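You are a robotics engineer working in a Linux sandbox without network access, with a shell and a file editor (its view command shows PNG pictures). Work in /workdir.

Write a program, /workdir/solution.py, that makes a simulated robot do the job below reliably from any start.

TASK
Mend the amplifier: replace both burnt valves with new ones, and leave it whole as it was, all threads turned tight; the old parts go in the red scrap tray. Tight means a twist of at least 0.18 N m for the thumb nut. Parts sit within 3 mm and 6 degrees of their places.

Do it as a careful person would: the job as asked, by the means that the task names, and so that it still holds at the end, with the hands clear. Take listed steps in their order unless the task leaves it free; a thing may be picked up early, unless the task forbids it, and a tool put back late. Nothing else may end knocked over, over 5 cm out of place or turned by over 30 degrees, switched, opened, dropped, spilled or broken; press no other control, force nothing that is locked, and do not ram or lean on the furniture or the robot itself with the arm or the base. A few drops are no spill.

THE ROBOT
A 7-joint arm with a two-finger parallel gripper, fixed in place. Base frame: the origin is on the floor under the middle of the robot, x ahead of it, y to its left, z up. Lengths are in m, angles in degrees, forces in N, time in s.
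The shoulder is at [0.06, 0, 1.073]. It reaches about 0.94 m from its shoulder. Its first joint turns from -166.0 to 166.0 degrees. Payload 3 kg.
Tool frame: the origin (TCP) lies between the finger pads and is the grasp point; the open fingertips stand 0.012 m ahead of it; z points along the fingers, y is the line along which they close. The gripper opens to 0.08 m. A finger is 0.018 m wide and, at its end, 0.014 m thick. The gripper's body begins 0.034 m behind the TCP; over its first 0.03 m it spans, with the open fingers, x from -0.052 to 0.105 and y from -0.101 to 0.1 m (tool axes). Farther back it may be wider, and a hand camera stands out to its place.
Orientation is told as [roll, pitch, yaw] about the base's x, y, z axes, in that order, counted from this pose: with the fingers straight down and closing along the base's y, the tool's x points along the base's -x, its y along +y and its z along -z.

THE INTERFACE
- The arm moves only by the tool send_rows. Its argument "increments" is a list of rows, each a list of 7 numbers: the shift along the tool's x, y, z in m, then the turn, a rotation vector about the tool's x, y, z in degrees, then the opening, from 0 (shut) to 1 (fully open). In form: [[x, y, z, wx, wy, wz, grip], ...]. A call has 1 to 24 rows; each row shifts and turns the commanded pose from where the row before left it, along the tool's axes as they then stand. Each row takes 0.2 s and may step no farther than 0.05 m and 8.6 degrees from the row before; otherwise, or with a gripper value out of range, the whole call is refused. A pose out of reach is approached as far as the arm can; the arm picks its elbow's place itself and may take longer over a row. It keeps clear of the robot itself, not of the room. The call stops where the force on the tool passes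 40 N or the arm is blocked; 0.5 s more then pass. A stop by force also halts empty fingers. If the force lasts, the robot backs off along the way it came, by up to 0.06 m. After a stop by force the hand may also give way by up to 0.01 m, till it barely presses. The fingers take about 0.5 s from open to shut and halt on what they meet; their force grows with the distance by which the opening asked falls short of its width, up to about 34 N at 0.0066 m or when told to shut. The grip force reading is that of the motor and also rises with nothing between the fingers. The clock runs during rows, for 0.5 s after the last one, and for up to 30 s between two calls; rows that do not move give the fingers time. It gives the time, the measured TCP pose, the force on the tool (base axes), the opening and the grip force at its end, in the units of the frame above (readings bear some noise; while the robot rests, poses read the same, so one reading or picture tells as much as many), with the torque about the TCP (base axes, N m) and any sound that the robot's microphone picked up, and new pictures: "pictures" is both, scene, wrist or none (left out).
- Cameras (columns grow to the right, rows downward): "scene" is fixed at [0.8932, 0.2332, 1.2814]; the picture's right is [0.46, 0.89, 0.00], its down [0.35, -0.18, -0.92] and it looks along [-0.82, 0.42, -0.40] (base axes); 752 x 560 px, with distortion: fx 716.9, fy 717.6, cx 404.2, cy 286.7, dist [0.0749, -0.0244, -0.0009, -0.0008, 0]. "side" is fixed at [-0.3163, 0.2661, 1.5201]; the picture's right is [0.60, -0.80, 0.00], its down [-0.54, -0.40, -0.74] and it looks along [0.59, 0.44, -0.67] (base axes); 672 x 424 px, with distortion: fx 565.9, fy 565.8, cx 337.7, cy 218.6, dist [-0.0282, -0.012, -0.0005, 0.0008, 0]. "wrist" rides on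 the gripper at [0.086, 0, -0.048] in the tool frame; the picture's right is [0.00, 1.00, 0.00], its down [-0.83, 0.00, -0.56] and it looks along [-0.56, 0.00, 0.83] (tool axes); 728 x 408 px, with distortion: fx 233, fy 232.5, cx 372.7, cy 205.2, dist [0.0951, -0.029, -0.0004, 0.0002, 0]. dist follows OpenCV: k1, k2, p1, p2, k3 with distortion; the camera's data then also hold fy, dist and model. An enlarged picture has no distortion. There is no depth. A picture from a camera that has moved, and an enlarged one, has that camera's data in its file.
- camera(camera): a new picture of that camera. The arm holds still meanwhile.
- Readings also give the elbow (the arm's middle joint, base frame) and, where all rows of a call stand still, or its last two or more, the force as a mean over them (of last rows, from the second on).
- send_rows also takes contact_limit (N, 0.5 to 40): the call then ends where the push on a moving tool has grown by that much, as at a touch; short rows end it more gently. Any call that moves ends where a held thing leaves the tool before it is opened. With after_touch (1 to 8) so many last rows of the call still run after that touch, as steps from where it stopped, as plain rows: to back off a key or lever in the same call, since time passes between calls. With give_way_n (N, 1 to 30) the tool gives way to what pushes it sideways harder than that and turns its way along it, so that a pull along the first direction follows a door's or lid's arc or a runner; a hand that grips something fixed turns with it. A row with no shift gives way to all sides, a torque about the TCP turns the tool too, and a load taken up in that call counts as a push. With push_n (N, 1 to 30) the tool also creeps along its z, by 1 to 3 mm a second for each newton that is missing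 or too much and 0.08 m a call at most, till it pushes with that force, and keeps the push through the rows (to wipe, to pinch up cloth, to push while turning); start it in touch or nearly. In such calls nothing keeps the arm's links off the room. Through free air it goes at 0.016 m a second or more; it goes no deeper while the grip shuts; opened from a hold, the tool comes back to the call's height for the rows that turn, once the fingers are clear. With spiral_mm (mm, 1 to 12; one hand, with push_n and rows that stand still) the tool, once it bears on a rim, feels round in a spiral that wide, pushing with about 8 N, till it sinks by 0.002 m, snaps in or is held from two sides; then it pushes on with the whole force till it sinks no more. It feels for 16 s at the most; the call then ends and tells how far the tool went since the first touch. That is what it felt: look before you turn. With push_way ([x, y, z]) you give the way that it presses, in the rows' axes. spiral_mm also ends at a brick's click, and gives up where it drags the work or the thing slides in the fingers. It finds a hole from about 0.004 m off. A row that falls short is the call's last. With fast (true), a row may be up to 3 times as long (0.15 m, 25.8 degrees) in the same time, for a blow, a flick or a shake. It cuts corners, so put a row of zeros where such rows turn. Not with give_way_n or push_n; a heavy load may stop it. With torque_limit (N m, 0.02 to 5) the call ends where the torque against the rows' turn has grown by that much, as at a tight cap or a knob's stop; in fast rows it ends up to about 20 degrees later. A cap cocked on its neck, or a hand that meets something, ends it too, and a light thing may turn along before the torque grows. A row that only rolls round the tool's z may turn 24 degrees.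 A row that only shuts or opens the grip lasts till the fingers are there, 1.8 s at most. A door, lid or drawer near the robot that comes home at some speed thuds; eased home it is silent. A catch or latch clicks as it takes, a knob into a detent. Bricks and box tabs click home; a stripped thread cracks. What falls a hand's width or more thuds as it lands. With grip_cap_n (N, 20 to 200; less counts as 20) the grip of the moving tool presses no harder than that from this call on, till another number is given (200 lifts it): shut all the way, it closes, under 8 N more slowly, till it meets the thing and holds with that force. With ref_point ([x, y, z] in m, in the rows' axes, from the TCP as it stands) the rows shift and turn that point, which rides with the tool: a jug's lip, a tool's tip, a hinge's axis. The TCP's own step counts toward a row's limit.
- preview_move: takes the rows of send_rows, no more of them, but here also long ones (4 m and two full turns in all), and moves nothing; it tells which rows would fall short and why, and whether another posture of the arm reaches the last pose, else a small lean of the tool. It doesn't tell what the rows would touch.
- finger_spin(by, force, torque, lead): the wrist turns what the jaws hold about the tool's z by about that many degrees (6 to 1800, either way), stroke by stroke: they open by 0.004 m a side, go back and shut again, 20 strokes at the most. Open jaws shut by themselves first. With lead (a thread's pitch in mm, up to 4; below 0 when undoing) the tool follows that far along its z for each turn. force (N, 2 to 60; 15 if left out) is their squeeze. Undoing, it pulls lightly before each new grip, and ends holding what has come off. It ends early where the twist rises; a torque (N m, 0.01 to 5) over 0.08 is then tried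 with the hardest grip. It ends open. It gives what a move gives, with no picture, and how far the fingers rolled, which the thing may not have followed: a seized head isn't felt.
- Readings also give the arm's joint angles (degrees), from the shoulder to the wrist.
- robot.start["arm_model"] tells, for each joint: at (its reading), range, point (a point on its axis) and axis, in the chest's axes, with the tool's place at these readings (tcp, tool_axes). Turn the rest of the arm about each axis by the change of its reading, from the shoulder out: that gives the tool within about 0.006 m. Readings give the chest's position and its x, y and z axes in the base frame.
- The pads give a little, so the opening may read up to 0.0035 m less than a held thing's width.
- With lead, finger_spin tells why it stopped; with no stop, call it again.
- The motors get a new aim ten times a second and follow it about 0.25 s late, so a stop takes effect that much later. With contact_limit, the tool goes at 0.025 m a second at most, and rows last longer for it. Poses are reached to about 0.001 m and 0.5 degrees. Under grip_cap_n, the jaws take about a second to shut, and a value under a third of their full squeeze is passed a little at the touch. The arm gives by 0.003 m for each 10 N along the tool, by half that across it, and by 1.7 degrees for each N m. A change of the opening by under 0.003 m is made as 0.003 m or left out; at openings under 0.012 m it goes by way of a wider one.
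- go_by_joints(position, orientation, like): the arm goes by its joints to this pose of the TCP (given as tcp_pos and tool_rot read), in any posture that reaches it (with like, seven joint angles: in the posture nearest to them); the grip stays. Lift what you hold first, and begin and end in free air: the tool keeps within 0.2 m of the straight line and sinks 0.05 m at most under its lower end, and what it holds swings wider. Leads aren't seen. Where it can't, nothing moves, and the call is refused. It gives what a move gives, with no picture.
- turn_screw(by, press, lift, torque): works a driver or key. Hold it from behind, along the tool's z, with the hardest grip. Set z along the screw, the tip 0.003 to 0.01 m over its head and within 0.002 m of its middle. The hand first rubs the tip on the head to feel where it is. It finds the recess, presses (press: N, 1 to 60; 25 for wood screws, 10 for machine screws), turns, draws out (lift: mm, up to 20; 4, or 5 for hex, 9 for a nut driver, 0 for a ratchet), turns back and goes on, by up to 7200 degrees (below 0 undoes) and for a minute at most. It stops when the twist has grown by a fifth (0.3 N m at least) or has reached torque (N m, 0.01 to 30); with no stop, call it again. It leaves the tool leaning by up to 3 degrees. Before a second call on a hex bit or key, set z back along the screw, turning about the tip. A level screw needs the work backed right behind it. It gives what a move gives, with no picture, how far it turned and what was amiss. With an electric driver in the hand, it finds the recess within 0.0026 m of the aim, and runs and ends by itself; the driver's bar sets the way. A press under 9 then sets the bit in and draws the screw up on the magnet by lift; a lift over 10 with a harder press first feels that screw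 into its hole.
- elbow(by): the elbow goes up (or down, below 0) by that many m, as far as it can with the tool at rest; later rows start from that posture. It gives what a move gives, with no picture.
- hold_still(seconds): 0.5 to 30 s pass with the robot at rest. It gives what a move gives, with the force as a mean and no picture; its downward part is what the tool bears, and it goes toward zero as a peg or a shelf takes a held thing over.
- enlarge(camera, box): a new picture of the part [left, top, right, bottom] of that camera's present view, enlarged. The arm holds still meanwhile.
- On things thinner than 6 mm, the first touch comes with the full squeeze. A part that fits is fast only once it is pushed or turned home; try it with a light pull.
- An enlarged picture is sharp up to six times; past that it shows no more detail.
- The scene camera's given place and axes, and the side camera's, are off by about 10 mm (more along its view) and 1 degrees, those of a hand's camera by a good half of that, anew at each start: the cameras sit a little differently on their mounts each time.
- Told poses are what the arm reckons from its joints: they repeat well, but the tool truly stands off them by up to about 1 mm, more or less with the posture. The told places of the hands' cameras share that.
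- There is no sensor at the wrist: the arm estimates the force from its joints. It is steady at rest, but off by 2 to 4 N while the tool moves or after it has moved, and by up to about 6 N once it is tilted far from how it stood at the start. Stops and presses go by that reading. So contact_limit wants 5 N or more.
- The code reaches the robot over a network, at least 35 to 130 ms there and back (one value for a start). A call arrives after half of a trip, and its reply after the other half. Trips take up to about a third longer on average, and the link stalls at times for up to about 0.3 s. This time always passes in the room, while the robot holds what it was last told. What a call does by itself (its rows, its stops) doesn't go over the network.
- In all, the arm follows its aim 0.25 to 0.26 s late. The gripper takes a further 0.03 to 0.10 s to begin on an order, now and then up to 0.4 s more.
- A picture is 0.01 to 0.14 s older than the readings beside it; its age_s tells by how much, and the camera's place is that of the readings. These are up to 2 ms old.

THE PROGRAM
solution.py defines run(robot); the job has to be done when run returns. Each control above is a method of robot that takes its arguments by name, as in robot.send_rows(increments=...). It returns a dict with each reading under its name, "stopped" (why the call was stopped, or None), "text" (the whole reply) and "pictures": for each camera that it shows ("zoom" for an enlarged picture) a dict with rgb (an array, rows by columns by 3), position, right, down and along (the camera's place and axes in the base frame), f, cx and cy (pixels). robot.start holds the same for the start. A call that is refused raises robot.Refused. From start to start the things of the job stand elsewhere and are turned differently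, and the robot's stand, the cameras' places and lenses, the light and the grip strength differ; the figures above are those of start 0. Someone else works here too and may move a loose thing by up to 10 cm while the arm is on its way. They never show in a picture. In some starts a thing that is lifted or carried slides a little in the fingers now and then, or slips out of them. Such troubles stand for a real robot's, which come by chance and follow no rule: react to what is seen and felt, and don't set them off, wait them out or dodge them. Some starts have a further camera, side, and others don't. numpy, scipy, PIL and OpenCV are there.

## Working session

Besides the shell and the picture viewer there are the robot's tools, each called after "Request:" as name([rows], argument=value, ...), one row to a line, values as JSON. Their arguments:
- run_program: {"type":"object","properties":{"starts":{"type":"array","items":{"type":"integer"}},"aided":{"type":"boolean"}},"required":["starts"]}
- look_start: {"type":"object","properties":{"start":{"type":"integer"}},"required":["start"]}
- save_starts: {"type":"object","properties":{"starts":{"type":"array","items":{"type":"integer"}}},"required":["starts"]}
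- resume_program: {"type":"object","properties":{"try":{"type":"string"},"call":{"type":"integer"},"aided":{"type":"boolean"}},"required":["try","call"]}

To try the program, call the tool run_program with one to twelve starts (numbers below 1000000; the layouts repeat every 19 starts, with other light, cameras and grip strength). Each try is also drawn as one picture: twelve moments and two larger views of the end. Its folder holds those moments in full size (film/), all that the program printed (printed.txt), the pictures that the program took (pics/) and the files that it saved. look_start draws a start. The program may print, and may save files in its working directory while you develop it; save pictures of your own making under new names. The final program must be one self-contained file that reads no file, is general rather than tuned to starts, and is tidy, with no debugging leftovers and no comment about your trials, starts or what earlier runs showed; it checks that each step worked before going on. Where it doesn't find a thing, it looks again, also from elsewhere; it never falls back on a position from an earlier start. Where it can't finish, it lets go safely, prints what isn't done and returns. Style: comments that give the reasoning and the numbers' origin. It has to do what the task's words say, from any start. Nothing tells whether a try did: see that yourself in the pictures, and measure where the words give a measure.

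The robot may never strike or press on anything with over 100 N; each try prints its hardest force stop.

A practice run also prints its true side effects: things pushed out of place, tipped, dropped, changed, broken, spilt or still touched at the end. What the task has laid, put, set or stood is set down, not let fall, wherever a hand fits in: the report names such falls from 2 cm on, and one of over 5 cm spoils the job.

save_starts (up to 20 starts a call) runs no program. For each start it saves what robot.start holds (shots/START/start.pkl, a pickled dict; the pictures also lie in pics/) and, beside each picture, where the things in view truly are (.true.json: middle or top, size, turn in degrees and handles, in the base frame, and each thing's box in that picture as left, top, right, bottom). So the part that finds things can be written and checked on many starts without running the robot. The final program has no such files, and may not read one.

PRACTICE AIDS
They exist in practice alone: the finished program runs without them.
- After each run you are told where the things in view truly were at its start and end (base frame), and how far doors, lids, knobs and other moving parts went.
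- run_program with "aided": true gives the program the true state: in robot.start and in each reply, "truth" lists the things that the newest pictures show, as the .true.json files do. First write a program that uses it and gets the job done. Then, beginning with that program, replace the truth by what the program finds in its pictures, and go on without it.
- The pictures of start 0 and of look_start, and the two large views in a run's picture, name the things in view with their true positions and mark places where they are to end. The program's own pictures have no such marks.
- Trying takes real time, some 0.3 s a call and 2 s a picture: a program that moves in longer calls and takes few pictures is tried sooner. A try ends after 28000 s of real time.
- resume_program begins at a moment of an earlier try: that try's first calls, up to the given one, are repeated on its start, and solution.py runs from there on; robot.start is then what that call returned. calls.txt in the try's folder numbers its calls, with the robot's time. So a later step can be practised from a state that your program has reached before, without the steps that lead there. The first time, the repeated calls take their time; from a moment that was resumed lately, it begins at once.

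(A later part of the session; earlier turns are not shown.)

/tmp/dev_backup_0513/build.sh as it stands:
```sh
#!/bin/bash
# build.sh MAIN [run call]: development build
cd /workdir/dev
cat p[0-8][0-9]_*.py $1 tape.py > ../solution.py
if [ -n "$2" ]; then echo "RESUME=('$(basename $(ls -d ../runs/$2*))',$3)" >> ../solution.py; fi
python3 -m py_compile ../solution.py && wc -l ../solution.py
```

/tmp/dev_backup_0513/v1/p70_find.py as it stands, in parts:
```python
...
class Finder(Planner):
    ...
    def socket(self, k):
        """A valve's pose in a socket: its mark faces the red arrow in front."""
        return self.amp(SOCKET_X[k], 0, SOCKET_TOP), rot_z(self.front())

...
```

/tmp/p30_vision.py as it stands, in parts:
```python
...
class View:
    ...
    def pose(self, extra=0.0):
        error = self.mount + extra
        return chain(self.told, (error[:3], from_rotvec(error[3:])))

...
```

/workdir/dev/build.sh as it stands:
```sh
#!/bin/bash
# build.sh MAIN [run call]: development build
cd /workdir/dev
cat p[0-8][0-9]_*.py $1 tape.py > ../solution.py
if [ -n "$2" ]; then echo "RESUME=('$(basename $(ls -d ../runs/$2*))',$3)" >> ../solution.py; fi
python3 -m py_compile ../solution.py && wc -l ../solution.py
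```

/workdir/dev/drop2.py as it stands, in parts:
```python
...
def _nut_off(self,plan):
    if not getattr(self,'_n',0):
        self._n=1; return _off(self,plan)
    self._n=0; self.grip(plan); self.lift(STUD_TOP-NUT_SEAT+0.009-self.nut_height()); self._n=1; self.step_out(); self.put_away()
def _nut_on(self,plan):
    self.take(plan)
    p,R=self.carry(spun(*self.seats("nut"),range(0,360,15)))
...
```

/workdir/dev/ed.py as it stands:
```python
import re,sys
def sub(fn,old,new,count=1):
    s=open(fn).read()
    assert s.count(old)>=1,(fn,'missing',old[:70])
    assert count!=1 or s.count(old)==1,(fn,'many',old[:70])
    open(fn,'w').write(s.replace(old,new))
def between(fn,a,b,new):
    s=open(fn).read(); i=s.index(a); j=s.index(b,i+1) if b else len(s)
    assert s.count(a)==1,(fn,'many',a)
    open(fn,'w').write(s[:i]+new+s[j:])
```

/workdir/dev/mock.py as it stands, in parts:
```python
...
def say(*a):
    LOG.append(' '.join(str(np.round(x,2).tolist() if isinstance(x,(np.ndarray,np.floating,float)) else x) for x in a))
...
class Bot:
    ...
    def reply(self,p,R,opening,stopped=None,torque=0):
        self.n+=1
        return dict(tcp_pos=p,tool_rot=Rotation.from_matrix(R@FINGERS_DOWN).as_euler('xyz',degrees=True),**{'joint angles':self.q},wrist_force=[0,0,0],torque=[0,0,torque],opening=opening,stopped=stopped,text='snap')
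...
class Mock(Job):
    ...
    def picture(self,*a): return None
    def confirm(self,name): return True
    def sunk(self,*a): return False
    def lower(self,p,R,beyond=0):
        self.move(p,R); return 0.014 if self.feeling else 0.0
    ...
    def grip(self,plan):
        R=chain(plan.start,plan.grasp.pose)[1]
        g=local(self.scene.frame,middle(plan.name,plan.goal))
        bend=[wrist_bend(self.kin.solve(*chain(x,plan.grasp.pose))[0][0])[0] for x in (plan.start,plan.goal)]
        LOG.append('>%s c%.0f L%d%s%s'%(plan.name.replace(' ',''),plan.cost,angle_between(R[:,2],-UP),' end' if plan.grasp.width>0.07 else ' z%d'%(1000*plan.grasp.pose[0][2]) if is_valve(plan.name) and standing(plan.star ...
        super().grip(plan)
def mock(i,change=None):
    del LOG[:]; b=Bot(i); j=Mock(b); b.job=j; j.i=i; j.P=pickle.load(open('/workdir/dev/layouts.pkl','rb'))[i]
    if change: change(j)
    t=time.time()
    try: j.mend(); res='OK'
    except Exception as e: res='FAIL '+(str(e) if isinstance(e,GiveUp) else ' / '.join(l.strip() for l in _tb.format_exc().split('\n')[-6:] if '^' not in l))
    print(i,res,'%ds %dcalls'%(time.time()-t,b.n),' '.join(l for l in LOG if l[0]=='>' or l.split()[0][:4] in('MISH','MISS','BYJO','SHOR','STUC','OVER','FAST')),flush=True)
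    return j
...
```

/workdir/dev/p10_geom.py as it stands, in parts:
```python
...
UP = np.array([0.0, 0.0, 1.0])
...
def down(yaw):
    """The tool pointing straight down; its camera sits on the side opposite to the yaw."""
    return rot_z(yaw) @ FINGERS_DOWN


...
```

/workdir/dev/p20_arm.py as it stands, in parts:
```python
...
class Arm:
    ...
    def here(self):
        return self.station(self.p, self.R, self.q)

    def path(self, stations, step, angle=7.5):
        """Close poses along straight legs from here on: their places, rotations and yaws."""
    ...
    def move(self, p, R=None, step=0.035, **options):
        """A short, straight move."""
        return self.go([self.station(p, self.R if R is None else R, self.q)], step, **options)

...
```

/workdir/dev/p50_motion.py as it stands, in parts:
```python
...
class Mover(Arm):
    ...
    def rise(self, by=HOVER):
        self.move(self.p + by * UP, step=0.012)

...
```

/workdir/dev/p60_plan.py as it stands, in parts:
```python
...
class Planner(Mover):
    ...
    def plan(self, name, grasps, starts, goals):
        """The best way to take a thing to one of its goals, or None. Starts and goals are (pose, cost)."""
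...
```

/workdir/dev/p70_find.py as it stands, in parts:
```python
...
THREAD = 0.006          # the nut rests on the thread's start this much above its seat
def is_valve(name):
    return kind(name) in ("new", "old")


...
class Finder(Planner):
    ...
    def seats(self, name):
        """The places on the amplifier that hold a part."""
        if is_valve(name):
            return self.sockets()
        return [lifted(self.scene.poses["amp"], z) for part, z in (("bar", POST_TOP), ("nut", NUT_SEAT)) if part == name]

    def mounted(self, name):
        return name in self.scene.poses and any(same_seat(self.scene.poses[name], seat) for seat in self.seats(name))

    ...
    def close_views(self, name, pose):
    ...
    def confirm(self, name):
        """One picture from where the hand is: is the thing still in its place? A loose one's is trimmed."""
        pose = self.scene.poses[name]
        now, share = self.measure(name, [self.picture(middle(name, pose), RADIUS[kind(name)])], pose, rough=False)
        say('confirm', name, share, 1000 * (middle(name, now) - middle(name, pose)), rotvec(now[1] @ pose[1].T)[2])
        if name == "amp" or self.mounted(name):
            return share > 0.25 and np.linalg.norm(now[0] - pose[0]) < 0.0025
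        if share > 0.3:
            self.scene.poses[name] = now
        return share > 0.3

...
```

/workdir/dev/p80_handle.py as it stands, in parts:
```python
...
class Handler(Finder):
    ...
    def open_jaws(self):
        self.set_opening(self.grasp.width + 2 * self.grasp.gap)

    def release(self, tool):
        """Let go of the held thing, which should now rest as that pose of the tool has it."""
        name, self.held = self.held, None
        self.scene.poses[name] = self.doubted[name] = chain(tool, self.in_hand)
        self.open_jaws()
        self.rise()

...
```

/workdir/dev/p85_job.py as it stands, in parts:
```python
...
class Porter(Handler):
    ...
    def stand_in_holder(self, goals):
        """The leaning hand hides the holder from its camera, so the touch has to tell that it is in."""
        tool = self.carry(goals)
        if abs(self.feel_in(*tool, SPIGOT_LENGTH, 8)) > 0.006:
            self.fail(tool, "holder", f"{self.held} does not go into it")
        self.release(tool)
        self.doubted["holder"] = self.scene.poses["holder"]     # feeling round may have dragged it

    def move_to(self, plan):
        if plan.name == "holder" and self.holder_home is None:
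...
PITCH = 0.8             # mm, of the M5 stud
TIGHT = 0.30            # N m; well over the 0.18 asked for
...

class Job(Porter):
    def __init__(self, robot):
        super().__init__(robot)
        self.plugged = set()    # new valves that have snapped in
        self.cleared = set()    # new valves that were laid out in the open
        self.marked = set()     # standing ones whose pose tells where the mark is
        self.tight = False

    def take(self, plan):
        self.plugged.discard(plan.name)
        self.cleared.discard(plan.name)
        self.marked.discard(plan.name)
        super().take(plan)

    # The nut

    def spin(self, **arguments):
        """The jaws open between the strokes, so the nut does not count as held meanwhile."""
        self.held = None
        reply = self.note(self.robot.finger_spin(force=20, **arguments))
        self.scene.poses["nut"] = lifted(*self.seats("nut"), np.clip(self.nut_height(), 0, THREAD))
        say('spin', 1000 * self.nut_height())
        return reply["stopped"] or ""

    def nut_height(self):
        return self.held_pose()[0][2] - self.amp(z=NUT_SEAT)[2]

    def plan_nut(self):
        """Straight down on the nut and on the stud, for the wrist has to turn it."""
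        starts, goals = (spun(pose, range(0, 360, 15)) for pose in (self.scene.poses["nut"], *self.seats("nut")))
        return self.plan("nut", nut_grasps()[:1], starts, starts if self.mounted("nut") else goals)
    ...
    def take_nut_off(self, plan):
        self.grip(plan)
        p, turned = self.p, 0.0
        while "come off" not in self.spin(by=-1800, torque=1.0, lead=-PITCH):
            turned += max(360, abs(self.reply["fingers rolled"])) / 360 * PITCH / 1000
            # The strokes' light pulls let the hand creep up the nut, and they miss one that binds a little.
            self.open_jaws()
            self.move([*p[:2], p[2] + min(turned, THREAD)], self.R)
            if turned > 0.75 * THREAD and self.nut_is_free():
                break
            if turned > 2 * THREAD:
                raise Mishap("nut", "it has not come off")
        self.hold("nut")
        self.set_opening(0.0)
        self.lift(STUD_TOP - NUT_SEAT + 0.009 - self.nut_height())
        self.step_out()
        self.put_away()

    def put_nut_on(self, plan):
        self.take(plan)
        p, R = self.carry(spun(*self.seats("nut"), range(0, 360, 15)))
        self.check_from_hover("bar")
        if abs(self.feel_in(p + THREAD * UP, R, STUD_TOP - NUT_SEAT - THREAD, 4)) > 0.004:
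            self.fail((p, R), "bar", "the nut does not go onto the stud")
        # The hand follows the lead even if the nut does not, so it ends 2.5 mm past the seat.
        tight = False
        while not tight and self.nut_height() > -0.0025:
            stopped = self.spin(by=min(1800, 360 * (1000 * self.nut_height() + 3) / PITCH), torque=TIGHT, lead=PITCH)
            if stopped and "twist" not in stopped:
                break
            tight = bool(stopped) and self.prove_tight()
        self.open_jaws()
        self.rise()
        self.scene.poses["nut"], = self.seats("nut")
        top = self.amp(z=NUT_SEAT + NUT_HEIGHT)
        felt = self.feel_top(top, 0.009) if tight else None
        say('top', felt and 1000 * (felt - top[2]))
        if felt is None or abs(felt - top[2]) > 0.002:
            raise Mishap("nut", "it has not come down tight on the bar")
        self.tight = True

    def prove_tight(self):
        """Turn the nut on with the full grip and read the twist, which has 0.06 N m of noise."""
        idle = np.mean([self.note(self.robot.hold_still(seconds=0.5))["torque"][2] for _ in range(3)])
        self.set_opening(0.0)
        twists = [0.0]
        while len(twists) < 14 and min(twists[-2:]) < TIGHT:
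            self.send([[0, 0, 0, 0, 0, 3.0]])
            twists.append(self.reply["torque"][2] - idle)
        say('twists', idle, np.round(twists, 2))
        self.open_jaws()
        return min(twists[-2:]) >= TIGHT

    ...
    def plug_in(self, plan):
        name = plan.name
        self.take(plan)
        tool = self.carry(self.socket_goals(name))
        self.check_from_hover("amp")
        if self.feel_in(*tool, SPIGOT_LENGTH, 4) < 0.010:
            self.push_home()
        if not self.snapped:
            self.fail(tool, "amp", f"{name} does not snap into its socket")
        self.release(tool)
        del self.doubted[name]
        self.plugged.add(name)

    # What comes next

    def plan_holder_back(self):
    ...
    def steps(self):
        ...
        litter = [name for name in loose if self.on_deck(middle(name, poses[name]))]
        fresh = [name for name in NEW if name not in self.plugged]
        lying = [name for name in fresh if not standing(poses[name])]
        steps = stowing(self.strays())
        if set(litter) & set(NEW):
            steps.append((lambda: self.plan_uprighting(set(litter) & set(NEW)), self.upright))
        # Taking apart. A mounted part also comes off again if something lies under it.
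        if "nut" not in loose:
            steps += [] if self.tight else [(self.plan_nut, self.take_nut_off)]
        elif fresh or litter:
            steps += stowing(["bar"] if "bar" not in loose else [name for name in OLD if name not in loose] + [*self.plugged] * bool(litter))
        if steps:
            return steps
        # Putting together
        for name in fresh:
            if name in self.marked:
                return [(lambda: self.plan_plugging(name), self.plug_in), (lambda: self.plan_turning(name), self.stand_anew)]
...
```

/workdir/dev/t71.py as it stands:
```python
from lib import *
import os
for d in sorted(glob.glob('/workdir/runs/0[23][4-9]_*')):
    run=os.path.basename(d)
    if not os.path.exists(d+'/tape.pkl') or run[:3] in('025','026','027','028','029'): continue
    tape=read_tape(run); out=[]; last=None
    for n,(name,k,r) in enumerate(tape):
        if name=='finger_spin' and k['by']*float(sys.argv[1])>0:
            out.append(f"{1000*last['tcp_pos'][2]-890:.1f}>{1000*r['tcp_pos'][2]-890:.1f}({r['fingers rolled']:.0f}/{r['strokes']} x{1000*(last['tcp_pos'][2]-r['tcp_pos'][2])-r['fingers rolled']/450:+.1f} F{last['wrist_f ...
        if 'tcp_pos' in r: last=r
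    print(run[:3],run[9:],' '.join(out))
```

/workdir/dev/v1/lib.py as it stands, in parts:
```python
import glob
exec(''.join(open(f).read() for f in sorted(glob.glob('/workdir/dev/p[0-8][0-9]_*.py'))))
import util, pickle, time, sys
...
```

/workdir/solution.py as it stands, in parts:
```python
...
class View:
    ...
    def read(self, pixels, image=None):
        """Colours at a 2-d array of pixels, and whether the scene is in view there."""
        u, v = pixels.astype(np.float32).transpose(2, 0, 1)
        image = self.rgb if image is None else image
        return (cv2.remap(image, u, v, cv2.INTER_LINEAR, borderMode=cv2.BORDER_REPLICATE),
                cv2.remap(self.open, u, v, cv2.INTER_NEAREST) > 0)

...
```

```bash
cd /workdir/dev; python3 - <<'E'
from ed import sub,between
f='p85_job.py'
between(f,'class Job(Porter):','    # The nut\n','''class Job(Porter):
    def __init__(self, robot):
        self.plugged = set()    # new valves that have snapped in
        self.cleared = set()    # new valves that were laid out in the open
        self.marked = set()     # standing ones whose pose tells where the mark is
        self.tight = False
        super().__init__(robot)

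    def note(self, reply):
        """A pop is a valve leaving its socket. It can't be seen which one, so both are plugged in anew."""
        if "pop" in reply["text"]:
            self.plugged.clear()
        return super().note(reply)

    def take(self, plan):
        for names in (self.plugged, self.cleared, self.marked):
            names.discard(plan.name)
        pulling, others = is_valve(plan.name) and self.mounted(plan.name), set(self.plugged)
        super().take(plan)
        if pulling:             # then the pop was its own
            self.plugged = others

''')
sub(f,'''    def nut_height(self):
''','''    def reseat(self, p):
        """The hand creeps up or down the nut by up to 0.5 mm a stroke, so it is put back between calls."""
        self.open_jaws()
        self.move(p, down(self.here()[6]))

    def nut_height(self):
''')
sub(f,'''        self.grip(plan)
        p, turned = self.p, 0.0
''','''        self.grip(plan)
        p, turned, self.tight = self.p, 0.0, False
''')
sub(f,'''            # The strokes' light pulls let the hand creep up the nut, and they miss one that binds a little.
            self.open_jaws()
            self.move([*p[:2], p[2] + min(turned, THREAD)], self.R)
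            if turned''','''            self.reseat(p + min(turned, THREAD) * UP)
            # The strokes' own light pulls miss a nut that is off but binds a little.
            if turned''')
between(f,'''        # The hand follows the lead even if the nut does not''','''        self.scene.poses["nut"], = self.seats("nut")''','''        tight = self.screw_down(np.append(self.p[:2], p[2] + 0.004))
        self.rise()
''')
sub(f,'''    def prove_tight(self):''','''    def screw_down(self, p):
        """Two turns at a time, of the six that it takes. Tells whether the nut got tight.

        Fingertips that reach the bar turn it and lever the valves out. At p they are 7 mm over it,
        and still on 8 mm of the nut's head when that is down.
        """
        for _ in range(7):
            stopped = self.spin(by=720, torque=TIGHT, lead=PITCH)
            self.reseat(p)
            if stopped and "twist" not in stopped:
                break
            if stopped and self.prove_tight():
                return True
        return False

    def prove_tight(self):''')
sub(f,'''        self.release(tool)
        del self.doubted[name]
        self.plugged.add(name)
''','''        self.plugged.add(name)
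        self.release(tool)
        del self.doubted[name]
''')
sub(f,'''            steps += [] if self.tight else [(self.plan_nut, self.take_nut_off)]''','''            steps += [(self.plan_nut, self.take_nut_off)] if fresh or not self.tight else []''')
sub('p70_find.py','np.linalg.norm(now[0] - pose[0]) < 0.0025','np.linalg.norm(now[0] - pose[0]) < 0.0035')
E
sed -n '/    # The nut/,/    # The bar/p' p85_job.py; cat drop2.py | head -60; sed -n 40,46p mock.py
```

```text
    # The nut

    def spin(self, **arguments):
        """The jaws open between the strokes, so the nut does not count as held meanwhile."""
        self.held = None
        reply = self.note(self.robot.finger_spin(force=20, **arguments))
        self.scene.poses["nut"] = lifted(*self.seats("nut"), np.clip(self.nut_height(), 0, THREAD))
        say('spin', 1000 * self.nut_height())
        return reply["stopped"] or ""

    def reseat(self, p):
        """The hand creeps up or down the nut by up to 0.5 mm a stroke, so it is put back between calls."""
        self.open_jaws()
        self.move(p, down(self.here()[6]))

    def nut_height(self):
        return self.held_pose()[0][2] - self.amp(z=NUT_SEAT)[2]

    def plan_nut(self):
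        """Straight down on the nut and on the stud, for the wrist has to turn it."""
        starts, goals = (spun(pose, range(0, 360, 15)) for pose in (self.scene.poses["nut"], *self.seats("nut")))
        return self.plan("nut", nut_grasps()[:1], starts, starts if self.mounted("nut") else goals)

    def nut_is_free(self):
        """On its thread it resists a pull of 3.5 mm with 12 N, about half of what would tip the amplifier."""
        self.set_opening(0.0)
        z = self.p[2]
        self.shift(0.0035 * UP)
        risen = self.p[2] - z
        say('free?', 1000 * risen, self.force)
        self.shift(-0.0035 * UP)
        return risen > 0.0025

    def take_nut_off(self, plan):
        self.grip(plan)
        p, turned, self.tight = self.p, 0.0, False
        while "come off" not in self.spin(by=-1800, torque=1.0, lead=-PITCH):
            turned += max(360, abs(self.reply["fingers rolled"])) / 360 * PITCH / 1000
            self.reseat(p + min(turned, THREAD) * UP)
            # The strokes' own light pulls miss a nut that is off but binds a little.
            if turned > 0.75 * THREAD and self.nut_is_free():
                break
            if turned > 2 * THREAD:
                raise Mishap("nut", "it has not come off")
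        self.hold("nut")
        self.set_opening(0.0)
        self.lift(STUD_TOP - NUT_SEAT + 0.009 - self.nut_height())
        self.step_out()
        self.put_away()

    def put_nut_on(self, plan):
        self.take(plan)
        p, R = self.carry(spun(*self.seats("nut"), range(0, 360, 15)))
        self.check_from_hover("bar")
        if abs(self.feel_in(p + THREAD * UP, R, STUD_TOP - NUT_SEAT - THREAD, 4)) > 0.004:
            self.fail((p, R), "bar", "the nut does not go onto the stud")
        tight = self.screw_down(np.append(self.p[:2], p[2] + 0.004))
        self.rise()
        self.scene.poses["nut"], = self.seats("nut")
        top = self.amp(z=NUT_SEAT + NUT_HEIGHT)
        felt = self.feel_top(top, 0.009) if tight else None
        say('top', felt and 1000 * (felt - top[2]))
        if felt is None or abs(felt - top[2]) > 0.002:
            raise Mishap("nut", "it has not come down tight on the bar")
        self.tight = True

    def screw_down(self, p):
        """Two turns at a time, of the six that it takes. Tells whether the nut got tight.

        Fingertips that reach the bar turn it and lever the valves out. At p they are 7 mm over it,
        and still on 8 mm of the nut's head when that is down.
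        """
        for _ in range(7):
            stopped = self.spin(by=720, torque=TIGHT, lead=PITCH)
            self.reseat(p)
            if stopped and "twist" not in stopped:
                break
            if stopped and self.prove_tight():
                return True
        return False

    def prove_tight(self):
        """Turn the nut on with the full grip and read the twist, which has 0.06 N m of noise."""
        idle = np.mean([self.note(self.robot.hold_still(seconds=0.5))["torque"][2] for _ in range(3)])
        self.set_opening(0.0)
        twists = [0.0]
        while len(twists) < 14 and min(twists[-2:]) < TIGHT:
            self.send([[0, 0, 0, 0, 0, 3.0]])
            twists.append(self.reply["torque"][2] - idle)
        say('twists', idle, np.round(twists, 2))
        self.open_jaws()
        return min(twists[-2:]) >= TIGHT

    # The bar
# ---- practice only: cycles bar and nut, and lets them fall ----
# ---- practice only: lets held things fall, to exercise the recovery ----
DROP=dict(nut=0.45,bar=0.45,old=0.25,new=0.2,holder=0.0); DROPMAX=4
_hold=Job.hold; _send=Job.send
def _h(self,name):
    _hold(self,name)
    if not hasattr(self,'_rng'):
        self._rng=np.random.default_rng(int(self.robot.start['pictures']['wrist']['rgb'].sum())); self._drops=0; self._last=None
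    self._left=self._rng.integers(1,22) if self._drops<DROPMAX and self._rng.random()<DROP[kind(name)] and self._last!=name else None
    self._last=None
def _s(self,steps,**o):
    if self.held and getattr(self,'_left',None) is not None and not o and len(steps) and np.abs(steps).max()>0:
        if self._left<len(steps):
            k=self._left; self._left=None; self._drops+=1; self._last=self.held
            g=min(1,(self.grasp.width+0.006)/0.08)
            rows=[[*map(float,s),0.0] for s in steps[:k]][-22:]+[[*map(float,s),g] for s in (list(steps[k:k+2])+[np.zeros(6)])[:2]]
            r=self.robot.send_rows(increments=rows); r=self.robot.send_rows(increments=[[0]*7])
            say('DROPPED',self.held,1000*local(self.scene.frame,r['tcp_pos']))
            self.note({**r,'stopped':'left the tool'})
        self._left-=len(steps)
    return _send(self,steps,**o)
Job.hold=_h; Job.send=_s

DROP.update(nut=0.6,bar=0.6); DROPMAX=6
_off=Job.take_nut_off; _steps=Job.steps; _look=Job.look_again
def _nut_off(self,plan):
    if not getattr(self,'_n',0):
        self._n=1; return _off(self,plan)
    self._n=0; self.grip(plan); self.lift(STUD_TOP-NUT_SEAT+0.009-self.nut_height()); self._n=1; self.step_out(); self.put_away()
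def _nut_on(self,plan):
    self.take(plan)
    p,R=self.carry(spun(*self.seats("nut"),range(0,360,15)))
    self.check_from_hover("bar")
    if abs(self.feel_in(p+THREAD*UP,R,STUD_TOP-NUT_SEAT-THREAD,4))>0.004: self.fail((p,R),"bar","the nut does not go onto the stud")
    self.release((p+THREAD*UP,R))
class Enough(BaseException): pass
def _st(self):
    if self.mounted('nut'):
        self.plugged=set()
        if getattr(self,'_drops',0)>=DROPMAX: say('ENOUGH'); raise GiveUp('enough')
    elif not self.mounted('bar') and self.handy('bar') and self.handy('nut'): self.plugged=set(NEW)
    elif self.strays() and not self.mounted('bar'): self.plugged=set()
    return _steps(self)
def _tr(self):
    for t in self.reply.get('truth') or []:
        if t['name'] in('thumb nut','retainer bar'): say('TRUTH',t['name'],np.round(1000*local(self.scene.frame,t['centre'])).tolist(),'tilt',t['tilt'],'yaw',round(wrap(t['yaw']-self.front()-90)))
_ex=Job.examine
def _e(self,name,*a):
    r=_ex(self,name,*a)
    if name in('nut','bar'):
        if r: say('  tilt',round(angle_between(self.scene.poses[name][1][:,2],UP)))
        _tr(self)
    return r
Job.take_nut_off=_nut_off; Job.put_nut_on=_nut_on; Job.steps=_st; Job.examine=_e
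        self.q=q[0]; return self.hold_still(1)
    def finger_spin(self,by,force,torque,lead):
        j=self.job; return {**self.reply(j.p+(0.012 if by<0 else 0)*UP,j.R,0.025,'come off' if by<0 else 'twist'),'fingers rolled':900}
    def go_by_joints(self,position,orientation,like):
        LOG.append('BYJOINTS'); j=self.job; p=np.array(position); R=Rotation.from_euler('xyz',orientation,degrees=True).as_matrix()@FINGERS_DOWN
        self.q=np.array(like); return self.reply(p,R,j.opening)
class Mock(Job):
```

```bash
cd /workdir/dev; cat > replug.py <<'E'

# ---- practice only: pretends a pop at the end, to exercise the plugging anew ----
_steps=Job.steps
def _st(self):
    s=_steps(self)
    if not s and not hasattr(self,'_again'):
        self._again=1; self.plugged.clear(); say('PRETEND POP'); s=_steps(self)
    return s
Job.steps=_st
E
./build.sh replug.py; timeout 200 python3 mock.py 7 | cut -c1-200
```

```text
2584 ../solution.py
7 FAIL File "<string>", line 2473, in look_again / File "<string>", line 1753, in find_again / File "<string>", line 1614, in find_amp_again / File "<string>", line 924, in spot / AttributeError: 'Non
```

Request:
run_program(starts=[220,210], aided=true)

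```text
start 220: the program ran to its end; ended at 1541 s after 467 calls; force stops 0; side effects: none; picture: runs/037_start220/film.png
truly, at the start (base frame, m): retainer bar middle [0.032, 0.725, 0.874], turned -45.0 degrees; power valve middle [0.376, 0.544, 0.755], turned -70.0 degrees; power valve middle [0.327, 0.47, 0.756], turned 14.0 degrees; thumb nut middle [0.032, 0.725, 0.885], turned -45.0 degrees; burnt valve middle [0.005, 0.752, 0.829], turned -45.0 degrees; burnt valve middle [0.059, 0.698, 0.829], turned -45.0 degrees; red scrap tray top [0.147, 0.46, 0.744], turned 145.0 degrees
truly, at the end (base frame, m): retainer bar middle [0.032, 0.724, 0.874], turned -45.0 degrees; power valve middle [0.059, 0.698, 0.829], turned -45.0 degrees; power valve middle [0.005, 0.751, 0.829], turned -44.0 degrees; thumb nut middle [0.032, 0.724, 0.885], turned 114.0 degrees; burnt valve middle [0.115, 0.483, 0.76], turned -37.0 degrees; burnt valve middle [0.184, 0.443, 0.76], turned 137.0 degrees; red scrap tray top [0.147, 0.46, 0.744], turned 145.0 degrees; scrap tray middle [0.147, 0.46, 0.756], turned -35.0 degrees; valve holder middle [0.263, 0.567, 0.752], turned -45.0 degrees; switch washer middle [0.24, 0.305, 0.756], turned -45.0 degrees; small pickup ring middle [0.309, 0.309, 0.757], turned 45.0 degrees; switch nut middle [0.277, 0.269, 0.758], turned -45.0 degrees; large pickup ring middle [0.357, 0.357, 0.757], turned 45.0 degrees; parts board middle [0.366, 0.366, 0.749], turned -45.0 degrees; bridge pickup middle [0.407, 0.407, 0.761], turned 45.0 degrees; switch tip middle [0.308, 0.238, 0.756], turned -45.0 degrees
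The amplifier is mended.

start 210: the program ran to its end; ended at 1484 s after 433 calls; force stops 0; side effects: none; picture: runs/037_start210/film.png
truly, at the start (base frame, m): retainer bar middle [0.562, 0.477, 0.874], turned -45.0 degrees; power valve middle [0.88, 0.284, 0.755], turned 129.0 degrees; power valve middle [0.796, 0.255, 0.755], turned 36.0 degrees; thumb nut middle [0.562, 0.477, 0.885], turned -45.0 degrees; burnt valve middle [0.535, 0.504, 0.829], turned -45.0 degrees; burnt valve middle [0.589, 0.45, 0.829], turned -45.0 degrees; red scrap tray top [0.693, 0.179, 0.744], turned 140.0 degrees
truly, at the end (base frame, m): retainer bar middle [0.562, 0.478, 0.874], turned -45.0 degrees; power valve middle [0.535, 0.504, 0.829], turned -46.0 degrees; power valve middle [0.588, 0.45, 0.829], turned -45.0 degrees; thumb nut middle [0.561, 0.477, 0.885], turned 129.0 degrees; burnt valve middle [0.725, 0.155, 0.76], turned -42.0 degrees; burnt valve middle [0.658, 0.201, 0.76], turned -38.0 degrees; red scrap tray top [0.693, 0.179, 0.744], turned 140.0 degrees; scrap tray middle [0.693, 0.179, 0.756], turned -40.0 degrees; switch washer middle [0.771, 0.058, 0.756], turned -45.0 degrees; small pickup ring middle [0.839, 0.062, 0.757], turned 45.0 degrees; large pickup ring middle [0.887, 0.11, 0.757], turned 45.0 degrees; valve holder middle [0.791, 0.346, 0.752], turned -58.0 degrees; switch nut middle [0.808, 0.021, 0.758], turned -45.0 degrees; parts board middle [0.896, 0.118, 0.749], turned -45.0 degrees; bridge pickup middle [0.937, 0.159, 0.761], turned 45.0 degrees; switch tip middle [0.839, -0.01, 0.756], turned -45.0 degrees
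The amplifier is mended.
```

```bash
cd /workdir/dev; sed -i "s/glob.glob('\/workdir\/runs\/0\[23\]\[4-9\]_\*')/glob.glob('\/workdir\/runs\/'+sys.argv[2]+'*')/" t71.py; python3 t71.py 1 037; grep -hE '^(twists|top|PRETEND|pushed|mark)|heard' ../runs/037_start220/log.txt | cut -c1-120; grep -hE '^(twists|top)' ../runs/037_start210/log.txt; python3 - <<'E'
import sys; sys.path.insert(0,'/workdir/dev')
from ed import sub
sub('/workdir/dev/mock.py','''    def confirm(self,name): return True
''','''    def confirm(self,name): return True
    def find_amp_again(self): self.close_views("amp",self.scene.poses["amp"])
''')
E
timeout 200 python3 mock.py 7 | cut -c1-200
```

```text
037 210 8.8>5.4(720/5 x+1.8 F-1,-2) 7.0>4.0(720/5 x+1.4 F2,-0) 7.2>3.9(720/5 x+1.7 F-2,0) 7.7>8.0(113/3 x-0.6 F-0,-0)T 8.8>4.7(720/5 x+2.5 F-1,0) 7.6>4.8(720/5 x+1.2 F-1,-0) 6.4>4.6(720/5 x+0.2 F0,-1) 6.6>6.8(11/2 x-0.2 F-1,-1)T
037 220 5.8>3.0(720/6 x+1.2 F1,-0) 6.0>2.4(720/6 x+2.0 F0,0) 6.4>3.4(720/6 x+1.4 F0,-0) 6.1>6.0(11/2 x+0.1 F-1,-1)T 7.2>4.1(720/6 x+1.5 F2,0) 6.3>3.3(720/6 x+1.4 F-0,1) 6.5>2.6(720/6 x+2.3 F-2,0) 5.4>5.4(45/2 x-0.1 F0,0)T
#134 send_r 4r t448 [0.0046, 0.751, 0.8883] [0, 40, 180] F [1, -1, -2] Tz 0.09 o 0.0275 37 q [105, 58, -3, 59, -38, 77, 
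#148 send_r 4r t477 [0.0594, 0.6967, 0.8883] [0, -20, 150] F [1, 2, -2] Tz 0.31 o 0.0275 37 q [81, 35, 8, 100, 22, 39, -
mark 0.8187 0.01 56 120 [308.5006, 51.7077, 23.9467]
mark 0.7806 0.7629 133 120 [307.9045, 50.8582, 23.9354]
#214 send_r 1r t619 [0.0055, 0.7522, 0.8419] [0, 10, 90] F [1, -11, 26] Tz 0.25 o 0.0273 37 q [96, 63, -4, 51, 5, 76, 2]
pushed 0.016 [0.0055, 0.7522, 0.8419] [1.1, -10.6, 26.2] True
mark 0.7905 1.1256 79 120 [308.1696, 51.8524, 23.8428]
#272 send_r 1r t737 [0.0588, 0.6986, 0.8424] [0, -10, 90] F [0, -5, 23] Tz 0.23 o 0.0273 37 q [93, 39, -3, 100, 4, 31, -
pushed 0.014 [0.0588, 0.6986, 0.8424] [0.2, -4.8, 23.2] True
twists 0.0433 [0.0, 0.44, 0.4]
top 0.1297
PRETEND POP
mark 0.7358 0.9919 0 120 [37.9948, -0.0061, 60.0286]
#374 send_r 4r t1249 [0.0593, 0.698, 0.8947] [0, -20, 90] F [1, 0, -1] Tz 0.21 o 0.0273 38 q [73, 33, 17, 108, -21, 22, 
#385 send_r 1r t1261 [0.0583, 0.6989, 0.8496] [0, -20, 90] F [0, -7, 23] Tz 0.31 o 0.0273 36 q [76, 38, 14, 107, -24, 17
pushed 0.014 [0.0583, 0.6989, 0.8496] [0.4, -7.2, 22.9] True
mark 0.6846 0.9757 359 120 [-37.8322, 0.2625, 60.0464]
#395 send_r 4r t1277 [0.0047, 0.751, 0.8931] [0, 10, 104] F [-1, 0, -1] Tz 0.32 o 0.0281 37 q [85, 60, 20, 52, -18, 81, 
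#406 send_r 1r t1289 [0.0049, 0.7519, 0.8481] [0, 10, 105] F [3, -17, 27] Tz 0.25 o 0.0281 37 q [85, 64, 19, 51, -19, 77
pushed 0.014 [0.0049, 0.7519, 0.8481] [2.9, -17.1, 27.0] True
twists 0.1267 [0.0, 0.33, 0.36]
top 0.1297
twists -0.1 [0.0, 0.32, 0.38]
top 0.234
twists -0.17 [0.0, 0.36, 0.45]
top 0.234
7 OK 17s 111calls >nut c0 L0 >bar c2 L0 >old0 c4 L39 z44 >old1 c5 L19 z44 >new1 c2 L19 z44 >new0 c8 L11 B6/33 >new0 c3 L19 z44 >bar c1 L0 >nut c0 L0
```

```bash
cd /workdir/dev; python3 - <<'E'
from ed import sub,between
f='p85_job.py'
sub(f,'p[2] + 0.004))','p[2] + 0.005))')
between(f,'    def screw_down(self, p):','''            self.reseat(p)
            if stopped and "twist" not''','''    def screw_down(self, p):
        """It takes six turns, made in short calls. Tells whether the nut got tight.

        Fingertips that reach the bar turn it and lever the valves out. At p they are 8 mm over it,
        and still on 7 mm of the nut's head when that is down.
        """
        for angle in [360] + [720] * 6:
            stopped = self.spin(by=angle, torque=TIGHT, lead=PITCH)
''')
E
cat > final.py <<'E'
"""Builds the final solution.py from the parts, without the practice logging, and lints it."""
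import glob,ast,re,collections
src=''.join(open(f).read() for f in sorted(glob.glob('/workdir/dev/p[0-8][0-9]_*.py')))
src='\n'.join(l for l in src.split('\n') if not l.strip().startswith('say(') and '#DEV' not in l)
src=re.sub(r'\n{4,}','\n\n\n',src)
src=re.sub(r'(?<=[^\n])\n\n(# -{20,}\n# )',r'\n\n\n\1',src).rstrip('\n')+'\n'
tree=ast.parse(src); assert 'say(' not in src and '_tb' not in src
words=collections.Counter(re.findall(r'[A-Za-z_]\w*',src))
for n in ast.walk(tree):
    names=[n.name] if isinstance(n,(ast.FunctionDef,ast.ClassDef)) else [n.id] if isinstance(n,ast.Name) and isinstance(n.ctx,ast.Store) else [n.attr] if isinstance(n,ast.Attribute) and isinstance(n.ctx,ast.Store) else [(n.asname or n.name)] if isinstance(n,ast.alias) else []
    for x in names:
        if words[x]<2 and x!='run': print('unused',x)
for f in ast.walk(tree):
    if isinstance(f,ast.FunctionDef):
        st={n.id for n in ast.walk(f) if isinstance(n,ast.Name) and isinstance(n.ctx,ast.Store)}|{a.arg for a in f.args.args}
        ld={n.id for n in ast.walk(f) if isinstance(n,ast.Name) and isinstance(n.ctx,ast.Load)}
        if st-ld-{'_','self'}: print('unused local',f.name,st-ld-{'_','self'})
for k,l in enumerate(src.split('\n'),1):
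    if len(l)>120: print(k,len(l),l.strip()[:200])
open('/tmp/final_solution.py','w').write(src); print(len(src.split('\n')),'lines')
E
python3 final.py; head -5 p10_geom.py
```

```text
unused PAD_HALF_WIDTH
unused local deck_outlines {'eye'}
unused local nut_face_outlines {'eye'}
unused local holder_outlines {'eye'}
unused local card_outlines {'eye'}
unused local score {'yaw'}
479 122 self.brown = ramp(hue, 0.08, 0.18) * ramp(hue, 0.6, 0.45) * ramp(warmth, 0.3, 0.5) * ramp(warmth, 2.1, 1.7) * seen
727 125 NUT_SKIN = np.vstack([ring(r, z, count=12) for r, z in ((NECK_RADIUS, 0), (NUT_RADIUS, NUT_NECK), (NUT_RADIUS, NUT_HEIGHT))])
736 121 deck = rounded_rectangle(DECK_HALF, (DECK_BACK - DECK_FRONT) / 2, 0.001, DECK) + [0, (DECK_BACK + DECK_FRONT) / 2, 0]
837 123 return lambda mean, yaw: np.minimum(*(mean(colours.red, arrow(x, 0, 0.003)) - mean(colours.red, arrow(x, 0.008, 0.012))
878 125 body = np.minimum(mean(black, within(0.002, 0.018, -0.012, 0.012)), mean(stuff, within(0.022, 0.064, -0.008, 0.008)))
902 140 return lambda mean, yaw: (np.minimum(mean(white, within(-0.06, -0.002, 0.002, 0.012)), mean(white, within(-0.012, -0.002, 0.002, 0.03)))
903 130 - mean(white, within(-0.06, 0.0, -0.014, -0.002)) - mean(white, within(0.004, 0.024, -0.01, 0.012)))
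1132 124 at = np.argmin(np.linalg.norm(places - self.p, axis=1) + np.linalg.norm(rotvec(turns @ self.R.T), axis=1) / 200)
1247 121 for k in np.flatnonzero(reached & (wrist_bend(q)[0] > 10) & (gaps > 0.02) & (self.tried(p, R[r]) < 0.5))[:3]:
1370 124 touches += [Grasp(chain((point, rot_z(yaw)), (-lowest, R)), 0.0, 0.0, abs(angle) / 15) for yaw in range(0, 360, 30)]
1536 121 return [lifted(self.scene.poses["amp"], z) for part, z in (("bar", POST_TOP), ("nut", NUT_SEAT)) if part == name]
1552 125 self.travel(self.kin.shoulder * [1, 1, 0] + 0.45 * direction(azimuth) + (BENCH_GUESS + 0.41) * UP, down(azimuth))
1598 131 change = chain((np.append(pose[0][:2], self.scene.bench), rot_z(heading(pose[1][:, 0]))), inverse(self.scene.poses["amp"]))
1648 128 np.maximum(np.divide(spread, 3), [0.002, 0.002, 0.0003, 0.05, 0.05, 0.01]), [0.002, 0.0015, 0.001], solids)
1665 127 pose, share = fit(views, valve_outlines, pose, [0.002, 0.002, 0.0004, 0.3, 0.3, 3], [0.002, 0.0015, 0.001], solids)
1716 124 if (self.on_deck(middle(name, pose)) if height else local(self.scene.frame, pose[0])[1] > self.scene.edge)]
1719 124 if score > CONVINCING[kind(name)][0] and self.examine(name, pose, [view] if name in ("tray", "card") else None):
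1748 121 if name not in ("amp", "card") and not (name in self.scene.poses and self.examine(name, self.scene.poses[name])):
1922 126 costs = self.rate(self.held, [(pose, self.grasp) for pose, _ in goals]) + [cost for _, cost in goals] if goals else []
2013 121 return [(side_grasps(), spun(pose, range(-24, 25, 6), 0.1)), (end_grasps(), spun(pose, range(-48, 49, 8), 0.02))]
2026 127 return [pair for (pose, cost), more in zip(places, later) if np.isfinite(more) for pair in laid(pose, cost + more)]
2030 133 places = [(pose, cost + self.uprighting_cost(pose)) for pose, cost in self.free_places(name, turns, 0.006, p, 80, avoid)]
2033 123 return self.free_places(name, [(rot_z(yaw), 0) for yaw in yaws], 0.012, self.on_bench(-0.14, -0.14), 60, avoid)
2118 122 solids = self.scene.solids(name, "bench") + [lambda points: local(frame, points)[..., 1] - self.scene.edge - 0.03]
2125 131 level = all(self.on_deck(point) == self.on_deck(centre) for point in middle(name, way[-1]) + ring(0.015, 0.0, count=4))
2134 133 tools = [(chain(start, grasp.pose), grasp) for grasps, starts in self.holds(name) for start, _ in starts for grasp in grasps]
2138 125 costs = self.rate(name, [(end, grasp) for end in ends for grasp in steep]).clip(0, 20).reshape(len(ends), -1).mean(1)
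2177 131 cost=grasp.cost + angle_between(grasp.pose[1][:, 2], -UP) / 10 + 2 * ramp(abs(wrap(yaw - 180)), 45, 75))
2312 130 return R[2, 2] > 0.995 and p[2] < self.scene.bench + 0.002 and bool(self.plan_nut() if name == "nut" else self.plan_bar())
2352 124 costs = np.min([self.rate(name, [(socket, grasp) for grasp in grasps]) for socket, _ in self.socket_goals(name)], 0)
2378 131 return self.plan_move("holder", [goal for goal in goals if nearest(solids, place(goal[0], SKINS["holder"])).min() > 0.003])
2383 123 return bool(home and (np.linalg.norm(home[0] - now[0]) > 0.025 or angle_between(home[1][:, 0], now[1][:, 0]) > 15))
2407 141 steps += stowing(["bar"] if "bar" not in loose else [name for name in OLD if name not in loose] + [*self.plugged] * bool(litter))
2413 125 return [(lambda: self.plan_plugging(name), self.plug_in), (lambda: self.plan_turning(name), self.stand_anew)]
2489 121 + ["the bar is not on"] * (not self.mounted("bar")) + ["the nut is not back on tight"] * (not self.tight)
2506 lines
import contextlib
import copy
import functools
import itertools
from collections import namedtuple
```

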